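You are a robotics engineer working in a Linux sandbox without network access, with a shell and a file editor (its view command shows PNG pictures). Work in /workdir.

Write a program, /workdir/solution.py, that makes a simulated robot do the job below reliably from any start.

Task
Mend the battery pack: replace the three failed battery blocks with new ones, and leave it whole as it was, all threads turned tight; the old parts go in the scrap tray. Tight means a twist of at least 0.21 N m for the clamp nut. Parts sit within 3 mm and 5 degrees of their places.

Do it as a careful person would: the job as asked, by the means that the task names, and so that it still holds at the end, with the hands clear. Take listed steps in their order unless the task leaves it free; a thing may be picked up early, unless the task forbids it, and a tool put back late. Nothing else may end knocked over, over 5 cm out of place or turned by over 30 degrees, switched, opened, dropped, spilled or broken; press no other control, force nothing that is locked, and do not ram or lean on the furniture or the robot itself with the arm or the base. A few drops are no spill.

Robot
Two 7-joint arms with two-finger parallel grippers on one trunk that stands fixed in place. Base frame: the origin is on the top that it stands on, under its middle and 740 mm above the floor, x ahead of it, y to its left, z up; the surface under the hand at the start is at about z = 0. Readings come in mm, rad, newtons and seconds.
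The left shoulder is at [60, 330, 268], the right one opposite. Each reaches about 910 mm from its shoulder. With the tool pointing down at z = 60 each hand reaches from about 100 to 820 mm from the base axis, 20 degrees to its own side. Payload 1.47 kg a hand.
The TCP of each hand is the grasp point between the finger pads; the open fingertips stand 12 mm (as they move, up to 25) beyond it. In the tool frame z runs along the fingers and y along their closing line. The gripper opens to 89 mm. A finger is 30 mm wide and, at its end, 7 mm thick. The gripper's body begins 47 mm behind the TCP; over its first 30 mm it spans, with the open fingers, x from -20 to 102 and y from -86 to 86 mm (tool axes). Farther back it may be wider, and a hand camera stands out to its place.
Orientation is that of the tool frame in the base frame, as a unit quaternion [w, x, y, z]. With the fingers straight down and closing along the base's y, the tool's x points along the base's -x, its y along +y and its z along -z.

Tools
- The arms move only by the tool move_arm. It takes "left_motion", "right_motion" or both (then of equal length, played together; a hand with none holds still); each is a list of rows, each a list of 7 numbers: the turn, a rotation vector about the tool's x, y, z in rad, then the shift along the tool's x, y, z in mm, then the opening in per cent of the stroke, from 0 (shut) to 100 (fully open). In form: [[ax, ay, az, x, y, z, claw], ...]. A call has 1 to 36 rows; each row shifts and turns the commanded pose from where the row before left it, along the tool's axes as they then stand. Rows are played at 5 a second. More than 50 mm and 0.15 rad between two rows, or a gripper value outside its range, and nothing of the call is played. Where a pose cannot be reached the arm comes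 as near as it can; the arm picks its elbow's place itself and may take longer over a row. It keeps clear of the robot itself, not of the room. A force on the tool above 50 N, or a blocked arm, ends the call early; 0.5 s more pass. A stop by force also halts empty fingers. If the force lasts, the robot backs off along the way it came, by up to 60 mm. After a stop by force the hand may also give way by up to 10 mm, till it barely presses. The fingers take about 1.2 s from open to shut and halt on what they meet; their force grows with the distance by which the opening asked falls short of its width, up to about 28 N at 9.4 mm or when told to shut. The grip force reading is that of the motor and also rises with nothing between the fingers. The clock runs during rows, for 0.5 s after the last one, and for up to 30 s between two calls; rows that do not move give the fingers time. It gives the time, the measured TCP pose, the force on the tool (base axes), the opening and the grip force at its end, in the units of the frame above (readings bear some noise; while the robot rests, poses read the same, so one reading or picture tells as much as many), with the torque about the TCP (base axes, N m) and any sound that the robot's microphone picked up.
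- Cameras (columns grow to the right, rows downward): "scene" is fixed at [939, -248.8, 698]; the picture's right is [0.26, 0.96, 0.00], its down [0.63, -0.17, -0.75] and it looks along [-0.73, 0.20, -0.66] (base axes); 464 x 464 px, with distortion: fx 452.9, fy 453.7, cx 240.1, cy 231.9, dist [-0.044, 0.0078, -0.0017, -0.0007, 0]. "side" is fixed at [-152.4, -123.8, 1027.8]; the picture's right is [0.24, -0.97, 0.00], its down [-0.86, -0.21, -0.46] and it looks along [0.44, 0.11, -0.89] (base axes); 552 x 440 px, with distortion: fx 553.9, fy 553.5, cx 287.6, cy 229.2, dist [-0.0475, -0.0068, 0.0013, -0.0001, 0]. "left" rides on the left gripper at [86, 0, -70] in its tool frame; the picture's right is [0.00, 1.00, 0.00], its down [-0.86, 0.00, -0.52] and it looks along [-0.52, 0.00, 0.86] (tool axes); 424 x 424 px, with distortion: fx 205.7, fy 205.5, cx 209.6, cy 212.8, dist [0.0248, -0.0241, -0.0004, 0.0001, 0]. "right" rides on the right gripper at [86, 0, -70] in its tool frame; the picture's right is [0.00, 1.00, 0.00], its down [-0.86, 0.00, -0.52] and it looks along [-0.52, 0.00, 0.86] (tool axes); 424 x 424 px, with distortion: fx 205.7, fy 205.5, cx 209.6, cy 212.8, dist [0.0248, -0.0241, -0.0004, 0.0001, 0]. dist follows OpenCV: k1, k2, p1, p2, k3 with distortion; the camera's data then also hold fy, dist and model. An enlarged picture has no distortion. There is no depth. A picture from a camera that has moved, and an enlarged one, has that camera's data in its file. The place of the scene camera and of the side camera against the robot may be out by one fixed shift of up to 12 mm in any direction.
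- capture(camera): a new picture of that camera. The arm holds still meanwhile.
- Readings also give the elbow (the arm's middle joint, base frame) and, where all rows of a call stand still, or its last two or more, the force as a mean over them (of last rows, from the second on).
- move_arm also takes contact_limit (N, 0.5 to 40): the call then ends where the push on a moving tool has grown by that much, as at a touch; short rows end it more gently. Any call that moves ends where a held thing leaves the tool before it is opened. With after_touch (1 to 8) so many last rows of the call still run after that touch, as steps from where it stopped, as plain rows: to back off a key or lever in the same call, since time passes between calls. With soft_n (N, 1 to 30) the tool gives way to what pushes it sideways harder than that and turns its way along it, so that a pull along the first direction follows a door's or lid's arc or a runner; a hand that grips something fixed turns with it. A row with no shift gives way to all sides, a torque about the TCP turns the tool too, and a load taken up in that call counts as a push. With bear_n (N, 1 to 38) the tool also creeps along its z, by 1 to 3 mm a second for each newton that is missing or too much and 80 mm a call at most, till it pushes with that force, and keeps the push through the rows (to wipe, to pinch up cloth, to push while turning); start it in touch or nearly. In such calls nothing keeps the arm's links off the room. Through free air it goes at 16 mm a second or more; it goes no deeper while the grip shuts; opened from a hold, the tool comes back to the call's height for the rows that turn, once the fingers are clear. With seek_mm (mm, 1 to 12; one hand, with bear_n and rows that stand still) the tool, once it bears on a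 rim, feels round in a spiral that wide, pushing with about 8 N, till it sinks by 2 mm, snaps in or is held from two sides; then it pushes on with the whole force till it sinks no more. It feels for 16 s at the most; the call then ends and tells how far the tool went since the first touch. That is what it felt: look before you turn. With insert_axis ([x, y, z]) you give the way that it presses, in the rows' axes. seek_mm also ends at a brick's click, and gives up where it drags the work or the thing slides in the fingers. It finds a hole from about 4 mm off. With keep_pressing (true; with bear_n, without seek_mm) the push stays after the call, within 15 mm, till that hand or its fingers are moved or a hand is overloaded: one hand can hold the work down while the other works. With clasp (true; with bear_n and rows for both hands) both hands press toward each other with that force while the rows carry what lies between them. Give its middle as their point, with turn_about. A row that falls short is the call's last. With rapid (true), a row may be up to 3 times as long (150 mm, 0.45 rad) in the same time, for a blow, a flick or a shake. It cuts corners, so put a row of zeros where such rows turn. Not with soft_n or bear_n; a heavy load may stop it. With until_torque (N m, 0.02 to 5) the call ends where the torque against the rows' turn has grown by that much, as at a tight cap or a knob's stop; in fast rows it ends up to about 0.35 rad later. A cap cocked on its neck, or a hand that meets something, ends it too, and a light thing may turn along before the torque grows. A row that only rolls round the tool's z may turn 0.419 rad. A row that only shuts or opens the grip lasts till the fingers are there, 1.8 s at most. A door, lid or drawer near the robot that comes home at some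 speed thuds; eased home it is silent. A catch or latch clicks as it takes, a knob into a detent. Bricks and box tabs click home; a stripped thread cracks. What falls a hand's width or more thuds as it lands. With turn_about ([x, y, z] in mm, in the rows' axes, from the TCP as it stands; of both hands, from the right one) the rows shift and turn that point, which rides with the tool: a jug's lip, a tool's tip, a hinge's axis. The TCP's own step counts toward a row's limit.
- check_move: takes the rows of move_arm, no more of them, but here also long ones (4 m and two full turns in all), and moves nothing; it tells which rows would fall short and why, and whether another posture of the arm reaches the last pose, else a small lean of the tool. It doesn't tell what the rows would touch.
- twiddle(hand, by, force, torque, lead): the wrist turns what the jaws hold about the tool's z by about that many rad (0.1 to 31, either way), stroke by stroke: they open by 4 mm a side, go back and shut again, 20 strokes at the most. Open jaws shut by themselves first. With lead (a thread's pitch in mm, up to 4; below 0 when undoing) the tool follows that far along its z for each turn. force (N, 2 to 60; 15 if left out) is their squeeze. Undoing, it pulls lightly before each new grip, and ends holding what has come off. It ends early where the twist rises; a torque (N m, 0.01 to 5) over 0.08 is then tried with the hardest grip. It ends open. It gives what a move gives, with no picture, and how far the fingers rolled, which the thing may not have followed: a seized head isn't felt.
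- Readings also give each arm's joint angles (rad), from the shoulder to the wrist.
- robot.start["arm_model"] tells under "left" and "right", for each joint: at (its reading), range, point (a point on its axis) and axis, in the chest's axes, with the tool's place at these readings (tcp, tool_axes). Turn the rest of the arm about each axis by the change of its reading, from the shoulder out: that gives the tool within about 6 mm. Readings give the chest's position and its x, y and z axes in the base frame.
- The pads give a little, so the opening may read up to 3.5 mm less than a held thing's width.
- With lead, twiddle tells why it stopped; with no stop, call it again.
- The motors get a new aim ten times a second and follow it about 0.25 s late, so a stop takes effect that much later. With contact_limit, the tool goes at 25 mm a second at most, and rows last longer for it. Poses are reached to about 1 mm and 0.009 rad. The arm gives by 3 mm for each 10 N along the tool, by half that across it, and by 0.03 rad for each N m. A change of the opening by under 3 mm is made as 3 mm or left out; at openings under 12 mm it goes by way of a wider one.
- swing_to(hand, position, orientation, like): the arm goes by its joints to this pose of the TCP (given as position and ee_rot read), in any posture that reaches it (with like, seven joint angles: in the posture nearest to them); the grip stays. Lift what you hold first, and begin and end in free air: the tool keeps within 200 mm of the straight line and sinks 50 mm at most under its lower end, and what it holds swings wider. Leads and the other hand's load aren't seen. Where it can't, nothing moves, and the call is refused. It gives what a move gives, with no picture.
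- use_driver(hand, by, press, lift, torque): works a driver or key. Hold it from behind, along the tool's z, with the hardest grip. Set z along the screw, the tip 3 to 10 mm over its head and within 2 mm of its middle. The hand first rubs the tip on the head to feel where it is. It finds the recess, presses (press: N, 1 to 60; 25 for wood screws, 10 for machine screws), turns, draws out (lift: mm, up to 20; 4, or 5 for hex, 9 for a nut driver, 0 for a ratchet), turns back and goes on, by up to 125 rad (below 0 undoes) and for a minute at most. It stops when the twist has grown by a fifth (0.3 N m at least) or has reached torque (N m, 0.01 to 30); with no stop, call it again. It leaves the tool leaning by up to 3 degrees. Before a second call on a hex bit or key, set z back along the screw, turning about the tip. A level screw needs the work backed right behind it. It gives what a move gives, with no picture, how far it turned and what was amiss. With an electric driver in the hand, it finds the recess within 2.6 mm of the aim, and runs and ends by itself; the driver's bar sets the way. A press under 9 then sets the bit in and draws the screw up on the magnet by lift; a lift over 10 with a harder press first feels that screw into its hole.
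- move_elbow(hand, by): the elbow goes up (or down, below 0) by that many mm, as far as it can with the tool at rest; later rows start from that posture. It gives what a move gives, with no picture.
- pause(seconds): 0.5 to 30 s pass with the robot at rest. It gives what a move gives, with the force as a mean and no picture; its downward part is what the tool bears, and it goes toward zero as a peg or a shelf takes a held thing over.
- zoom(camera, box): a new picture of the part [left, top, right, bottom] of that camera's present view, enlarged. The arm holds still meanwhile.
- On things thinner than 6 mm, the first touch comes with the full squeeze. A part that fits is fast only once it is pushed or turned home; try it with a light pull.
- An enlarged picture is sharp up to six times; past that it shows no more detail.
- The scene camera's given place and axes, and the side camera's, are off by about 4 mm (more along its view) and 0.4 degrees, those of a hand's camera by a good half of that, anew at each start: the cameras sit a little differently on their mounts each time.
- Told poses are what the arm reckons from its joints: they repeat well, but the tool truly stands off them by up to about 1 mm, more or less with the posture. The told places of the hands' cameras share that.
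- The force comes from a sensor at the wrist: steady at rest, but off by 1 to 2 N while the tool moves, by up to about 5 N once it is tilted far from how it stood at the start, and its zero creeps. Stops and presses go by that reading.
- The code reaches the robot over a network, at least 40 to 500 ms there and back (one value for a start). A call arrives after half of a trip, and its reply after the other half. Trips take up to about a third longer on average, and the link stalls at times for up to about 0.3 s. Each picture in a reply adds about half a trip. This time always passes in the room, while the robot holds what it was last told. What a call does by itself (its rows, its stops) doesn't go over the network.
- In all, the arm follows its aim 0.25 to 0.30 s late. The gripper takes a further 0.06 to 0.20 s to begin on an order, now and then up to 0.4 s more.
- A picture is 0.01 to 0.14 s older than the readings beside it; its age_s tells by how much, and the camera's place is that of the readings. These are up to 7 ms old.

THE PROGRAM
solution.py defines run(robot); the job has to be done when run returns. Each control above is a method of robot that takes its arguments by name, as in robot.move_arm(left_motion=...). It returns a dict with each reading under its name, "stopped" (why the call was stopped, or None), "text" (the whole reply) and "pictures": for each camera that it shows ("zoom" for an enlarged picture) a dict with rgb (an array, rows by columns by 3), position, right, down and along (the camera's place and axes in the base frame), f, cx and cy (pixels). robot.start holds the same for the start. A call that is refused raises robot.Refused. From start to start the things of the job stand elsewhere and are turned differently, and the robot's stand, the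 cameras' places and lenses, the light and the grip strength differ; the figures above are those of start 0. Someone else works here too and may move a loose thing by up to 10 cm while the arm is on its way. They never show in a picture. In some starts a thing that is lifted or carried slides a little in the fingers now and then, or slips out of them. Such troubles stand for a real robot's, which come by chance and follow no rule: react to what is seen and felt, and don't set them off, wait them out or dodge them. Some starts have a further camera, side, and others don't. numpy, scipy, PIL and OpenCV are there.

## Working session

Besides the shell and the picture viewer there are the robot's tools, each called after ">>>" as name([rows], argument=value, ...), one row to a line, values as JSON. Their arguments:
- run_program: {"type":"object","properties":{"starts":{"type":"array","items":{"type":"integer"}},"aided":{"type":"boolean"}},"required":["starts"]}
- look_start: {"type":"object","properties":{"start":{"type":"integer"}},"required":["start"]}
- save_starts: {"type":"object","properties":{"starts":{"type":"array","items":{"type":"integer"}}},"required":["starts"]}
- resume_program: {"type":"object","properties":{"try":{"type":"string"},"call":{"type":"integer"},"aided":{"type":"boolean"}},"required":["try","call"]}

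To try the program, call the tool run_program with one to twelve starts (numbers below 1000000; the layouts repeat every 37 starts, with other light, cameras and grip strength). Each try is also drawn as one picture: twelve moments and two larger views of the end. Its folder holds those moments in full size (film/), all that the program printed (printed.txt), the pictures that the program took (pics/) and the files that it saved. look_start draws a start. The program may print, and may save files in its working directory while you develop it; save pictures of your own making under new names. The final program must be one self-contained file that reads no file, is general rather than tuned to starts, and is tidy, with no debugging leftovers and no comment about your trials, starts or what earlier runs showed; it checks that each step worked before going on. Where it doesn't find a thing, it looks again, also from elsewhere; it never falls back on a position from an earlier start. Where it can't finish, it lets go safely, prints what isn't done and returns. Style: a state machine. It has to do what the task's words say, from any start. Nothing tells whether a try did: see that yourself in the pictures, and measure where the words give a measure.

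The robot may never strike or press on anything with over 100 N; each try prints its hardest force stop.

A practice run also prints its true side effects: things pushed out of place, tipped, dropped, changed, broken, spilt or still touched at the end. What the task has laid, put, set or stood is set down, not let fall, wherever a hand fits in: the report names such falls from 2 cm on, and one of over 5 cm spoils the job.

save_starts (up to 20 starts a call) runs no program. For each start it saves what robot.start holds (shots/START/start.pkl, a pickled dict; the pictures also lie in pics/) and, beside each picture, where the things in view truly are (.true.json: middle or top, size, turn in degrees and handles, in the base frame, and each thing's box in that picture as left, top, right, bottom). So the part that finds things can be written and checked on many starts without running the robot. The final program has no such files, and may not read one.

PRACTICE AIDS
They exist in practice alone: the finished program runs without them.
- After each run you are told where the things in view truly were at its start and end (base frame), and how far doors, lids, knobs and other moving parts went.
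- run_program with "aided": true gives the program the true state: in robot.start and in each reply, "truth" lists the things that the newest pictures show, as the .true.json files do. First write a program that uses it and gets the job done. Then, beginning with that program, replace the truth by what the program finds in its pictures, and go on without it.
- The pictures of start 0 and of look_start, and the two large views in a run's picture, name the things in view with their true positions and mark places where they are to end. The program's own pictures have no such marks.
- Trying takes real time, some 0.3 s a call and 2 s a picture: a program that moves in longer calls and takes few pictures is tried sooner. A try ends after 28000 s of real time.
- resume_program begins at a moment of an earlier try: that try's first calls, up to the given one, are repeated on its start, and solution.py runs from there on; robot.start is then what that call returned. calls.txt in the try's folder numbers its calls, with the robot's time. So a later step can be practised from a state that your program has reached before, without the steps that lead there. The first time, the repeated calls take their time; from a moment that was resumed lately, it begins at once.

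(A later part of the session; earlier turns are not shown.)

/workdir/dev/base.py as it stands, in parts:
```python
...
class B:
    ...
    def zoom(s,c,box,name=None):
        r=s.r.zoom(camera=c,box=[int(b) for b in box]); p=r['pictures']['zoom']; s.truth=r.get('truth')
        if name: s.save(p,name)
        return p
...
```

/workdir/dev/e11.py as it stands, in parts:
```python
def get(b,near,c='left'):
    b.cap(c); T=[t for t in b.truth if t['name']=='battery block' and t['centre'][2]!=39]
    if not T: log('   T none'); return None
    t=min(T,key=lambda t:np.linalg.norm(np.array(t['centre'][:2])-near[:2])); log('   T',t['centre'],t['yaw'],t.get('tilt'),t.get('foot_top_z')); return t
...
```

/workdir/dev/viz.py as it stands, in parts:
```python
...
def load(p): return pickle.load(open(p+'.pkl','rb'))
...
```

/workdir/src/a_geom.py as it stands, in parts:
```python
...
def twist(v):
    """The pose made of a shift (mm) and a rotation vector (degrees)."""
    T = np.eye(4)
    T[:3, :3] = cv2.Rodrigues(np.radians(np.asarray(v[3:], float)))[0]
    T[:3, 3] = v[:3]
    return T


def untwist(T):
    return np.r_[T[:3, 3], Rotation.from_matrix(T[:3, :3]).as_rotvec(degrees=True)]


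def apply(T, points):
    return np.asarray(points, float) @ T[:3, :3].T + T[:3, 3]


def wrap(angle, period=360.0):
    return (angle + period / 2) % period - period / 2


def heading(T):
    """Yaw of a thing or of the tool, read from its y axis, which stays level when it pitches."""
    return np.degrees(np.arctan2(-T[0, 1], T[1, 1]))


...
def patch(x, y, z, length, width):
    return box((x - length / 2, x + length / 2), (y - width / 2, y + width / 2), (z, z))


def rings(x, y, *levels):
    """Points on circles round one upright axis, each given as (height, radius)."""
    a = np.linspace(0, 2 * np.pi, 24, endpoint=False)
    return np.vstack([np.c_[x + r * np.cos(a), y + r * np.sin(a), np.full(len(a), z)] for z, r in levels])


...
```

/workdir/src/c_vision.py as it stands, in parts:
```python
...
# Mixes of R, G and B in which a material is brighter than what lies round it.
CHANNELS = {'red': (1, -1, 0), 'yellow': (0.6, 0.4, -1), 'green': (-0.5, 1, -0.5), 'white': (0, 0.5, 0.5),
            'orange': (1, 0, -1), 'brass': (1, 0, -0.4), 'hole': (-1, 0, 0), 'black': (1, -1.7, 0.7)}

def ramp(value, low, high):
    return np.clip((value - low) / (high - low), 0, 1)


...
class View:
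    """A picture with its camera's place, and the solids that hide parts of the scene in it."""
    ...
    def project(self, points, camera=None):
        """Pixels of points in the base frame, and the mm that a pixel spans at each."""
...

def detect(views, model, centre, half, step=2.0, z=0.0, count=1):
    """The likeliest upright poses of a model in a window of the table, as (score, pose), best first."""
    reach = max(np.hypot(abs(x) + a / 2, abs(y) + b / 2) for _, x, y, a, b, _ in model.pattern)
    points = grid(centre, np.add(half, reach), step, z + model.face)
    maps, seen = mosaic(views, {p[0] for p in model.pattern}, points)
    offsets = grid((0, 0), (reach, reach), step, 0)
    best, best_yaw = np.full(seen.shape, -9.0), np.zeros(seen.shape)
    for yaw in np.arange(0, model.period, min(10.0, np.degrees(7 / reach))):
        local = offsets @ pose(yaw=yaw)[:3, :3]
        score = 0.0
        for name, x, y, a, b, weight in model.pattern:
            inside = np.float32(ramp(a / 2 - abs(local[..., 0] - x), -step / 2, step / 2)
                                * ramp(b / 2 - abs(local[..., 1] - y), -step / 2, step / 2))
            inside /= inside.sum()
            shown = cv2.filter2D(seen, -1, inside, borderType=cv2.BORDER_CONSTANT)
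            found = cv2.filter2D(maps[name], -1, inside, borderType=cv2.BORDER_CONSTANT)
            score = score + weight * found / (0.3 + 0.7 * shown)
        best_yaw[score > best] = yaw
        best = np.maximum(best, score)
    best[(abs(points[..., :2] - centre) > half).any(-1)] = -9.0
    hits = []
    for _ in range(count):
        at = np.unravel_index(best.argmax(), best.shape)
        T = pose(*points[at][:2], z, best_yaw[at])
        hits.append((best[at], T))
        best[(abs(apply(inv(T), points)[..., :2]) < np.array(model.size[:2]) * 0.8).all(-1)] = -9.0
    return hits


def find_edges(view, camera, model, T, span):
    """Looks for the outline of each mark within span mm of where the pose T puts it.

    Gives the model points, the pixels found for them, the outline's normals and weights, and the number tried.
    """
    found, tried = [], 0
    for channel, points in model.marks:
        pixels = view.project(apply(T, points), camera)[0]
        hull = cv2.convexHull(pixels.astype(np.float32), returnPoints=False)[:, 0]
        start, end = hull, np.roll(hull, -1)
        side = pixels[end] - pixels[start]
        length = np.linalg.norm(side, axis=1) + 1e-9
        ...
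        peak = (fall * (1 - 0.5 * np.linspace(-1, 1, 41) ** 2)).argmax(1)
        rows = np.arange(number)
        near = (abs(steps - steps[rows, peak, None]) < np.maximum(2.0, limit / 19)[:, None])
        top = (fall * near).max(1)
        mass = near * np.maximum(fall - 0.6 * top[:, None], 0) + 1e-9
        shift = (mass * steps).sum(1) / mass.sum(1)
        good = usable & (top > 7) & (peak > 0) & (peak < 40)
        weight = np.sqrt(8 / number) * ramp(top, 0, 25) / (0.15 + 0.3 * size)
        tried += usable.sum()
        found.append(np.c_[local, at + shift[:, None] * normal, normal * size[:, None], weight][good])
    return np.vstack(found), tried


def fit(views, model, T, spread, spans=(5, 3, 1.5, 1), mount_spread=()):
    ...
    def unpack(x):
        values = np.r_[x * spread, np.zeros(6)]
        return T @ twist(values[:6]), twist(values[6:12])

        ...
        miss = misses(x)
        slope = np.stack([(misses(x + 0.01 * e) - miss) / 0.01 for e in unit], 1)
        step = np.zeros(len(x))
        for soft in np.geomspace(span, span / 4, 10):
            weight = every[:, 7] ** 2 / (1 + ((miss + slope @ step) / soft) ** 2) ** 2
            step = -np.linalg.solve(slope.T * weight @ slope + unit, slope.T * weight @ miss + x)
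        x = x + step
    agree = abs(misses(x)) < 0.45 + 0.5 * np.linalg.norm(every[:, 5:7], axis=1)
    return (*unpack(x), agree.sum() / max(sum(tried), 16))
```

```bash
cd /workdir; cat > src/b_models.py <<'EOF'

# ---------------------------------------------------------------- the parts

# A part's frame stands on its foot; x runs along it, toward the red end or side.
# size: its extent. marks: convex outlines to fit, each with its channel. pattern: rectangles (material, x, y,
# length, width, weight) as seen from above at the height face. period: the turn after which it looks the same.
# grasp: the TCP's height over the foot, the width between the fingers, and their opening on the way there.
Model = namedtuple('Model', 'size marks pattern face period grasp', defaults=(None,) * 4)
Grasp = namedtuple('Grasp', 'height width opening')

SLOTS = (-105, -63, -21, 21, 63, 105)   # along the pack
STUD, RAIL = 140, 38                    # studs and pins along the pack; bus bars across it
FLOOR, BLOCK_TOP, BAR_SEAT, BAR_REST, PIN_TOP = 6, 68, 72, 74, 82
NUT_SEAT, NUT_START, STUD_TOP = 75.5, 83, 86
THREAD = 1.25
SLOT_OPENING = 28.4                     # clears a block and still fits beside its neighbours


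def placed(marks, T):
    return [(channel, apply(T, points)) for channel, points in marks]


def block_model(label):
    marks = [(label, patch(0, 0, 62.2, 54, 22)), ('red', patch(RAIL, 0, 62.2, 18, 22))]
    marks += [('white', rings(x, 0, (62.5, 4), (66, 4))) for x in (-RAIL, RAIL)]
    pattern = [(label, 0, 0, 54, 20, 0.4), ('red', RAIL, 0, 18, 20, 0.6), ('red', RAIL, 0, 44, 46, -0.45),
               ('black', -RAIL, 0, 18, 20, 0.2)]
    return Model((96, 25, 66), marks, pattern, 62, 360, Grasp(61.5, 25, 46))


def bus_bar_model(colour):
    strokes = [(10, 2.4), (2.4, 10)] if colour == 'red' else [(10, 2.4)]
    marks = [('white', patch(x, 0, 12.4, *stroke)) for x in (-85, 85) for stroke in strokes]
    marks += [(colour, box((-149, 149), (-8, 8), (0, 12)))]
    marks += [('hole', rings(x, 0, (12, 3.5))) for x in (-STUD, STUD)]
    pattern = [(colour, 0, 0, 298, 14, 1.25), (colour, 0, 0, 330, 56, -1.0)]
    return Model((298, 16, 24), marks, pattern, 12, 180, Grasp(28.5, 16, 26))


NEW_BLOCK, FAILED_BLOCK = block_model('green'), block_model('orange')
RED_BAR, BLACK_BAR = bus_bar_model('red'), bus_bar_model('black')
CLAMP_BAR = Model((306, 20, 24),
                  [('yellow', box((-153, 153), (-10, 10), (0, 8))), ('brass', patch(0, 0, 23.4, 190, 12))]
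                  + [('hole', rings(x, 0, (8, 4.7))) for x in (-STUD, STUD)],
                  [('yellow', 0, 0, 306, 16, 1.25), ('yellow', 0, 0, 340, 64, -1.0)], 10, 180, Grasp(35, 12, 25))
NUT = Model((28, 28, 30), [('brass', rings(0, 0, (30, 13.5)))],
            [('yellow', 0, 0, 22, 22, 1.25), ('yellow', 0, 0, 64, 64, -1.3)], 30, 1, Grasp(38, 28, 40))
TRAY = Model((240, 200, 40), [('red', box((-120, 120), (-100, 100), (40, 40)))],
             [('red', 0, 0, 240, 200, 2.6), ('red', 0, 0, 300, 260, -2.6)], 30, 180)

RED_SEAT, BLACK_SEAT, CLAMP_SEAT = pose(RAIL, 0, BAR_SEAT, 90), pose(-RAIL, 0, BAR_SEAT, 90), pose(0, 0, BLOCK_TOP, 90)
PACK = Model((116, 312, 106),
             [mark for mark in placed(RED_BAR.marks, RED_SEAT) + placed(BLACK_BAR.marks, BLACK_SEAT)
              if mark[0] == 'white'],
             [('red', RAIL, 0, 14, 298, 0.45), ('black', -RAIL, 0, 14, 298, 0.15), ('yellow', 0, 0, 16, 306, 0.5),
              ('red', 0, 0, 14, 298, -0.3), ('yellow', 0, 0, 100, 360, -0.3)], 86, 360)


def pin_mark(x, y):
    return 'yellow', rings(x, y, (BAR_SEAT, 3), (PIN_TOP - 4, 3), (PIN_TOP, 2))


def stud_mark(y):
    return 'white', rings(0, y, (STUD_TOP - 9, 4), (STUD_TOP - 1, 4), (STUD_TOP, 3.2))


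def corners(model):
    length, width, height = model.size
    return box((-length / 2, length / 2), (-width / 2, width / 2), (0, height))


def fingertip(opening):
    """How far the fingertips stand beyond the TCP."""
    return 25 - 13 * (max(opening - 20, 0) / 69) ** 2


def gripper_solids(opening):
    """What the hand's camera sees of the gripper, as convex solids in the tool frame."""
    half, tip = opening / 2, fingertip(opening)
    solids = [box((-22, 22), (-60, 60), (-66, -52))]
    for side in (-1, 1):
        solids.append(np.r_[box((-16, 16), (side * (half - 0.3), side * (half + 8)), (tip + 1, tip + 1)),
                            box((-16, 16), (side * (half - 0.3), side * (half + 16)), (tip - 45, tip - 8))])
        solids.append(np.r_[box((-19, 19), (side * half, side * (half + 26)), (tip - 55, tip - 38)),
                            box((-19, 19), (side * 10, side * (55 + 0.4 * half)), (-60, -55))])
    return solids


def outline(x, y, z, step=8.0):
    """Points round a level rectangle."""
    xs, ys = (np.linspace(*limits, int(abs(limits[1] - limits[0]) / step) + 2) for limits in (x, y))
    return np.array([[a, b, z] for a in xs for b in y] + [[a, b, z] for a in x for b in ys], float)


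def gripper_points(opening):
    """Points on the hull of the gripper and wrist, in the tool frame."""
    half, tip, wide = opening / 2, fingertip(opening), 50 + 0.41 * opening
    points = [outline((-22, 22), (-wide, wide), -47), outline((22, 104), (-45, 45), -47),
              outline((-45, 110), (-50, 50), -90, 20), rings(0, 0, (-140, 55), (-200, 55))]
    for side in (-1, 1):
        for thick, z in ((7, tip), (14.5, tip - 9), (16, tip - 35), (42, -30)):
            points.append(outline((-15, 15), (side * half, side * (half + thick)), z))
    return np.vstack(points)

EOF
python - <<'EOF'
s=open('/workdir/src/c_vision.py').read()
s=s.replace("""CHANNELS = {'red': (1, -1, 0), 'yellow': (0.6, 0.4, -1), 'green': (-0.5, 1, -0.5), 'white': (0, 0.5, 0.5),
            'orange': (1, 0, -1), 'brass': (1, 0, -0.4), 'hole': (-1, 0, 0), 'black': (1, -1.7, 0.7)}""",
"""CHANNELS = {'red': (1, -1, 0), 'yellow': (0, 1, -1), 'green': (-0.5, 1, -0.5), 'white': (0, 0.3, 0.7),
            'orange': (1, 0, -1), 'brass': (1, 0, -0.4), 'hole': (-1, 0, 0), 'black': (1, -1.7, 0.7)}""")
s=s.replace("""        tried += usable.sum()
        found.append(np.c_[local, at + shift[:, None] * normal, normal * size[:, None], weight][good])""",
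"""        tried += usable.sum() / number
        found.append(np.c_[local, at + shift[:, None] * normal, normal * size[:, None], weight,
                           np.full(number, 1 / number)][good])""")
s=s.replace("""    Gives the model points, the pixels found for them, the outline's normals and weights, and the number tried.""",
"""    Gives a row for each edge found (model point, pixel, normal in mm a pixel, weight, share of its mark),
    and how many marks' worth of outline was in view.""")
s=s.replace("""    return (*unpack(x), agree.sum() / max(sum(tried), 16))""","""    return (*unpack(x), every[agree, 8].sum() / max(sum(tried), 0.3 * len(model.marks)))""")
s=s.replace("def detect(views, model, centre, half, step=2.0, z=0.0, count=1):","def detect(views, model, centre, half, step=2.5, z=0.0, count=1):")
open('/workdir/src/c_vision.py','w').write(s)
EOF
cat > src/d_arm.py <<'EOF'

# ---------------------------------------------------------------- moving

class Trouble(Exception):
    """A step did not go as it should."""


class Arm:
    """One arm with its gripper and camera. It keeps track of the commanded pose, since rows are relative to it."""

    STROKE = 88.8       # mm of opening at 100 per cent
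    WRIST = 145.0       # degrees that the last joint is turned either way when screwing

    def __init__(self, robot, side):
        self.robot, self.side = robot, side
        self.sign = 1 if side == 'left' else -1
        self.readings = dict(robot.start)
        self.shoulder = np.array(robot.start['arm_model'][side]['point'][0][:2])
        self.lens = View(robot.start['pictures'][side])
        self.camera_on_tool = inv(self.pose) @ self.lens.told
        self.mount = np.eye(4)          # correction of the camera's told place
        self.pack = None                # the pack's pose as this arm reckons it
        self.aim, self.landings = self.pose, 0
        self.opening = self.width
        self.load, self.held = None, None   # the part in the fingers and its pose in the tool frame

    def read(self, name):
        return self.readings[f'{self.side}_{name}']

    @property
    def pose(self):
        w, x, y, z = self.read('ee_rot')
        T = np.eye(4)
        T[:3, :3] = Rotation.from_quat([x, y, z, w]).as_matrix()
        T[:3, 3] = self.read('position')
        return T

    @property
    def width(self):
        return float(self.read('width'))

    @property
    def force(self):
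        return np.array(self.readings.get(f'{self.side}_mean force', self.read('ft_force')), float)

    @property
    def wrist(self):
        return np.degrees(self.read('joint angles')[6])

    def polar(self, T):
        offset = T[:2, 3] - self.shoulder
        return np.linalg.norm(offset), np.degrees(np.arctan2(offset[1], offset[0]))

    def winding(self, T):
        """How far the wrist is turned from its lower stop with the tool at T; it cannot pass 0 or 360."""
        return (self.sign * (heading(T) - self.polar(T)[1]) + 5) % 360 - 5

    def upright(self, x, y, z, winding):
        """The tool pointing down at a place, with the wrist wound so far."""
        return pose(x, y, z, self.polar(pose(x, y))[1] + self.sign * winding) @ DOWN

    def hull(self, opening=None):
        """Points on the hand and on what it holds, in the tool frame."""
        points = gripper_points(self.width if opening is None else opening)
        if self.load is None:
            return points
        length, width, _ = self.load.model.size
        return np.r_[points, apply(self.held, outline((-length / 2, length / 2), (-width / 2, width / 2), 0))]

    # -- paths

    def line(self, target, step=40.0, start=None):
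        """Poses in a straight line to a target that is turned but little."""
        start = self.aim if start is None else start
        whole = untwist(inv(start) @ target)
        count = int(max(np.linalg.norm(whole[:3]) / step, np.linalg.norm(whole[3:]) / 8) + 0.999)
        return [start @ twist(whole * k / count) for k in range(1, count + 1)]

    def sweep(self, start, end, turning):
        """Poses from start to end that keep off the shoulder and the wrist's stops.

        The hand turns during the stretch of the way given as turning.
        """
        (r0, a0), (r1, a1) = self.polar(start), self.polar(end)
        w0 = self.wrist + 180 + wrap(self.winding(start) - self.wrist - 180)
        w1 = self.winding(end)
        lean0, lean1 = (untwist(inv(pose(yaw=heading(T)) @ DOWN) @ T) * [0, 0, 0, 1, 1, 1] for T in (start, end))
        for count in range(1, 200):
            share = np.linspace(0, 1, count + 1)
            points = start[:3, 3] + share[:, None] * (end[:3, 3] - start[:3, 3])
            offsets = points[:, :2] - self.shoulder
            radius = np.linalg.norm(offsets, axis=1)
            least = np.minimum(r0 + share * (r1 - r0), 260)
            points[:, :2] = self.shoulder + offsets * np.maximum(least / radius, 1)[:, None]
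            poses = [self.upright(*p, w0 + t * (w1 - w0)) @ twist(lean0 + t * (lean1 - lean0))
                     for p, t in zip(points, ramp(share, *turning))]
            steps = np.array([untwist(inv(a) @ b) for a, b in zip(poses, poses[1:])])
            if np.linalg.norm(steps[:, :3], axis=1).max() < 42 and np.linalg.norm(steps[:, 3:], axis=1).max() < 8.4:
                break
        return poses[1:]

    def rows(self, poses, start=None):
        claw = min(100.0, 100 * self.opening / self.STROKE)
        steps = [untwist(inv(a) @ b) for a, b in zip([self.aim if start is None else start] + poses, poses)]
        return [[round(float(v), 6) for v in (*np.radians(s[3:]), *s[:3], claw)] for s in steps]

    def reaches(self, poses):
        """Whether the arm can follow these poses from where it is."""
        stride = len(poses) // 36 + 1
        rows = self.rows(poses[(len(poses) - 1) % stride::stride])
        return 'fall short' not in self.robot.check_move(**{self.side + '_motion': rows})['text']

    # -- motions

    def play(self, poses, **options):
        """Moves through the poses. Tells whether a limit among the options ended the move early."""
        for first in range(0, len(poses), 36):
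            chunk = poses[first:first + 36]
            reply = self.robot.move_arm(**{self.side + '_motion': self.rows(chunk)}, **options)
            self.readings, self.aim = reply, chunk[-1]
            short = 'out of reach' in reply['text']
            if reply['stopped'] or short:
                self.aim, self.landings = self.pose, 0
            if self.load is not None and self.width < self.load.model.grasp.width - 6:
                raise Trouble(f'the {self.load.name} slipped out of the fingers')
            if short or reply['stopped'] and not options:
                raise Trouble(f'the {self.side} arm did not get there')
            if reply['stopped']:
                return True
        return False

    def fly(self, poses):
        """Moves through free air, where the measured pose tells how well the commanded one is known."""
        if poses:
            self.play(poses)
            self.landings += 1
            error = untwist(inv(self.aim) @ self.pose)
            self.aim = self.aim @ twist(error / (1 if abs(error).max() > 1.5 else min(self.landings, 4)))

    def feel(self, target, limit, step=8.0):
        """Moves in a line until the push grows by limit N; tells whether it did."""
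        return self.play(self.line(target, step), contact_limit=limit)

    def rest(self):
        self.play([self.aim] * 3)

    def heard(self, sound):
        return any(sound in line for line in self.readings['text'].splitlines() if 'heard' in line)

    def set_fingers(self, opening):
        self.opening = opening
        self.play([self.aim])

    def room(self, way):
        """Degrees that the wrist can still turn clockwise (way 1) or back (way -1), as seen from above."""
        return self.WRIST + self.sign * way * self.wrist

    def spin(self, axis, height, angle, lead=0.0, **options):
        """Turns clockwise about an upright axis from a height, sinking by lead a turn; gives the angle turned."""
        wrist, yaw, count = self.wrist, heading(self.aim), int(abs(angle) / options.pop('step', 23.5)) + 1
        poses = [pose(*axis, height - lead * a / 360, yaw - a) @ DOWN for a in np.linspace(0, angle, count + 1)]
        stopped = self.play(self.line(poses[0], 5) + poses[1:], **options)
        return self.sign * (wrist - self.wrist), stopped

    # -- pictures

    def look(self, focus=None, hide_load=True):
        """A picture from the hand's camera, enlarged round the points of focus if there are any."""
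        height, width = self.lens.open.shape
        side = width
        if focus is not None:
            pixels = self.lens.project(focus, self.pose @ self.camera_on_tool @ self.mount)[0]
            low, high = pixels.min(0).clip(0, width), pixels.max(0).clip(0, width)
            side = int(max((high - low).max() * 1.1 + 24, width / 5.5))
        if side < 0.85 * width:
            left, top = (int(v) for v in ((low + high - side) / 2).clip(0, (width - side, height - side)))
            picture = self.robot.zoom(camera=self.side, box=[left, top, left + side, top + side])['pictures']['zoom']
        else:
            picture = self.robot.capture(camera=self.side)['pictures'][self.side]
        cover = gripper_solids(self.width)
        if self.load is not None and hide_load:
            cover.append(apply(self.held, corners(self.load.model) * (1.03, 1.15, 1)))
        return View(picture, self.mount, [apply(self.pose, solid) for solid in cover])

EOF
```

```text
(no output)
```

```bash
cd /workdir; ls; ls src dev runs; cat src/a_geom.py src/b_models.py
```

```text
dev
pics
runs
shots
solution.py
src
start0
tmp
tools_mont.py
tools_truth.py
dev:
base.py
col.py
e1.py
e10.py
e11.py
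e2.py
e3.py
e4.py
e5.py
e6.py
e7.py
e8.py
e9.py
meas.py
t1.py
t2.py
viz.py

runs:
002_start0
003_start0
004_start0
004_start1
004_start10
005_start1
006_start1
007_start1
008_start0
008_start10
008_start12
008_start13
008_start16
008_start18
008_start19
008_start2
008_start3
008_start5
008_start7
008_start8
009_start1
010_start1
011_start1
012_start37
012_start38
012_start41
012_start42
012_start43
012_start44
012_start45
012_start46

src:
a_geom.py
b_models.py
c_vision.py
d_arm.py
"""Mends the battery pack: nuts, clamp bar and bus bars off, failed blocks out, new ones in, all back on."""
from collections import namedtuple

import cv2
import numpy as np
from scipy.ndimage import distance_transform_edt
from scipy.spatial.transform import Rotation


# ---------------------------------------------------------------- geometry (mm, degrees, 4 x 4 poses)

def pose(x=0.0, y=0.0, z=0.0, yaw=0.0, pitch=0.0, roll=0.0):
    T = np.eye(4)
    T[:3, :3] = Rotation.from_euler('ZYX', [yaw, pitch, roll], degrees=True).as_matrix()
    T[:3, 3] = x, y, z
    return T


def twist(v):
    """The pose made of a shift (mm) and a rotation vector (degrees)."""
    T = np.eye(4)
    T[:3, :3] = cv2.Rodrigues(np.radians(np.asarray(v[3:], float)))[0]
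    T[:3, 3] = v[:3]
    return T


def untwist(T):
    return np.r_[T[:3, 3], Rotation.from_matrix(T[:3, :3]).as_rotvec(degrees=True)]


def apply(T, points):
    return np.asarray(points, float) @ T[:3, :3].T + T[:3, 3]


def wrap(angle, period=360.0):
    return (angle + period / 2) % period - period / 2


def heading(T):
    """Yaw of a thing or of the tool, read from its y axis, which stays level when it pitches."""
    return np.degrees(np.arctan2(-T[0, 1], T[1, 1]))


def raised(T, dz):
    return pose(z=dz) @ T


def box(x, y, z):
    """Corners of a box, from a pair of limits for each axis."""
    return np.unique([[a, b, c] for a in x for b in y for c in z], axis=0).astype(float)


def patch(x, y, z, length, width):
    return box((x - length / 2, x + length / 2), (y - width / 2, y + width / 2), (z, z))


def rings(x, y, *levels):
    """Points on circles round one upright axis, each given as (height, radius)."""
    a = np.linspace(0, 2 * np.pi, 24, endpoint=False)
    return np.vstack([np.c_[x + r * np.cos(a), y + r * np.sin(a), np.full(len(a), z)] for z, r in levels])


inv = np.linalg.inv
DOWN = pose(pitch=180)


# ---------------------------------------------------------------- the parts

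# A part's frame stands on its foot; x runs along it, toward the red end or side.
# size: its extent. marks: convex outlines to fit, each with its channel. pattern: rectangles (material, x, y,
# length, width, weight) as seen from above at the height face. period: the turn after which it looks the same.
# grasp: the TCP's height over the foot, the width between the fingers, and their opening on the way there.
Model = namedtuple('Model', 'size marks pattern face period grasp', defaults=(None,) * 4)
Grasp = namedtuple('Grasp', 'height width opening')

SLOTS = (-105, -63, -21, 21, 63, 105)   # along the pack
STUD, RAIL = 140, 38                    # studs and pins along the pack; bus bars across it
FLOOR, BLOCK_TOP, BAR_SEAT, BAR_REST, PIN_TOP = 6, 68, 72, 74, 82
NUT_SEAT, NUT_START, STUD_TOP = 75.5, 83, 86
THREAD = 1.25
SLOT_OPENING = 28.4                     # clears a block and still fits beside its neighbours


def placed(marks, T):
    return [(channel, apply(T, points)) for channel, points in marks]


def block_model(label):
    marks = [(label, patch(0, 0, 62.2, 54, 22)), ('red', patch(RAIL, 0, 62.2, 18, 22))]
    marks += [('white', rings(x, 0, (62.5, 4), (66, 4))) for x in (-RAIL, RAIL)]
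    pattern = [(label, 0, 0, 54, 20, 0.4), ('red', RAIL, 0, 18, 20, 0.6), ('red', RAIL, 0, 44, 46, -0.45),
               ('black', -RAIL, 0, 18, 20, 0.2)]
    return Model((96, 25, 66), marks, pattern, 62, 360, Grasp(61.5, 25, 46))


def bus_bar_model(colour):
    strokes = [(10, 2.4), (2.4, 10)] if colour == 'red' else [(10, 2.4)]
    marks = [('white', patch(x, 0, 12.4, *stroke)) for x in (-85, 85) for stroke in strokes]
    marks += [(colour, box((-149, 149), (-8, 8), (0, 12)))]
    marks += [('hole', rings(x, 0, (12, 3.5))) for x in (-STUD, STUD)]
    pattern = [(colour, 0, 0, 298, 14, 1.25), (colour, 0, 0, 330, 56, -1.0)]
    return Model((298, 16, 24), marks, pattern, 12, 180, Grasp(28.5, 16, 26))


NEW_BLOCK, FAILED_BLOCK = block_model('green'), block_model('orange')
RED_BAR, BLACK_BAR = bus_bar_model('red'), bus_bar_model('black')
CLAMP_BAR = Model((306, 20, 24),
                  [('yellow', box((-153, 153), (-10, 10), (0, 8))), ('brass', patch(0, 0, 23.4, 190, 12))]
                  + [('hole', rings(x, 0, (8, 4.7))) for x in (-STUD, STUD)],
                  [('yellow', 0, 0, 306, 16, 1.25), ('yellow', 0, 0, 340, 64, -1.0)], 10, 180, Grasp(35, 12, 25))
NUT = Model((28, 28, 30), [('brass', rings(0, 0, (30, 13.5)))],
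            [('yellow', 0, 0, 22, 22, 1.25), ('yellow', 0, 0, 64, 64, -1.3)], 30, 1, Grasp(38, 28, 40))
TRAY = Model((240, 200, 40), [('red', box((-120, 120), (-100, 100), (40, 40)))],
             [('red', 0, 0, 240, 200, 2.6), ('red', 0, 0, 300, 260, -2.6)], 30, 180)

RED_SEAT, BLACK_SEAT, CLAMP_SEAT = pose(RAIL, 0, BAR_SEAT, 90), pose(-RAIL, 0, BAR_SEAT, 90), pose(0, 0, BLOCK_TOP, 90)
PACK = Model((116, 312, 106),
             [mark for mark in placed(RED_BAR.marks, RED_SEAT) + placed(BLACK_BAR.marks, BLACK_SEAT)
              if mark[0] == 'white'],
             [('red', RAIL, 0, 14, 298, 0.45), ('black', -RAIL, 0, 14, 298, 0.15), ('yellow', 0, 0, 16, 306, 0.5),
              ('red', 0, 0, 14, 298, -0.3), ('yellow', 0, 0, 100, 360, -0.3)], 86, 360)


def pin_mark(x, y):
    return 'yellow', rings(x, y, (BAR_SEAT, 3), (PIN_TOP - 4, 3), (PIN_TOP, 2))


def stud_mark(y):
    return 'white', rings(0, y, (STUD_TOP - 9, 4), (STUD_TOP - 1, 4), (STUD_TOP, 3.2))


def corners(model):
    length, width, height = model.size
    return box((-length / 2, length / 2), (-width / 2, width / 2), (0, height))


def fingertip(opening):
    """How far the fingertips stand beyond the TCP."""
    return 25 - 13 * (max(opening - 20, 0) / 69) ** 2


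def gripper_solids(opening):
    """What the hand's camera sees of the gripper, as convex solids in the tool frame."""
    half, tip = opening / 2, fingertip(opening)
    solids = [box((-22, 22), (-60, 60), (-66, -52))]
    for side in (-1, 1):
        solids.append(np.r_[box((-16, 16), (side * (half - 0.3), side * (half + 8)), (tip + 1, tip + 1)),
                            box((-16, 16), (side * (half - 0.3), side * (half + 16)), (tip - 45, tip - 8))])
        solids.append(np.r_[box((-19, 19), (side * half, side * (half + 26)), (tip - 55, tip - 38)),
                            box((-19, 19), (side * 10, side * (55 + 0.4 * half)), (-60, -55))])
    return solids


def outline(x, y, z, step=8.0):
    """Points round a level rectangle."""
    xs, ys = (np.linspace(*limits, int(abs(limits[1] - limits[0]) / step) + 2) for limits in (x, y))
    return np.array([[a, b, z] for a in xs for b in y] + [[a, b, z] for a in x for b in ys], float)


def gripper_points(opening):
    """Points on the hull of the gripper and wrist, in the tool frame."""
    half, tip, wide = opening / 2, fingertip(opening), 50 + 0.41 * opening
    points = [outline((-22, 22), (-wide, wide), -47), outline((22, 104), (-45, 45), -47),
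              outline((-45, 110), (-50, 50), -90, 20), rings(0, 0, (-140, 55), (-200, 55))]
    for side in (-1, 1):
        for thick, z in ((7, tip), (14.5, tip - 9), (16, tip - 35), (42, -30)):
            points.append(outline((-15, 15), (side * half, side * (half + thick)), z))
    return np.vstack(points)
```

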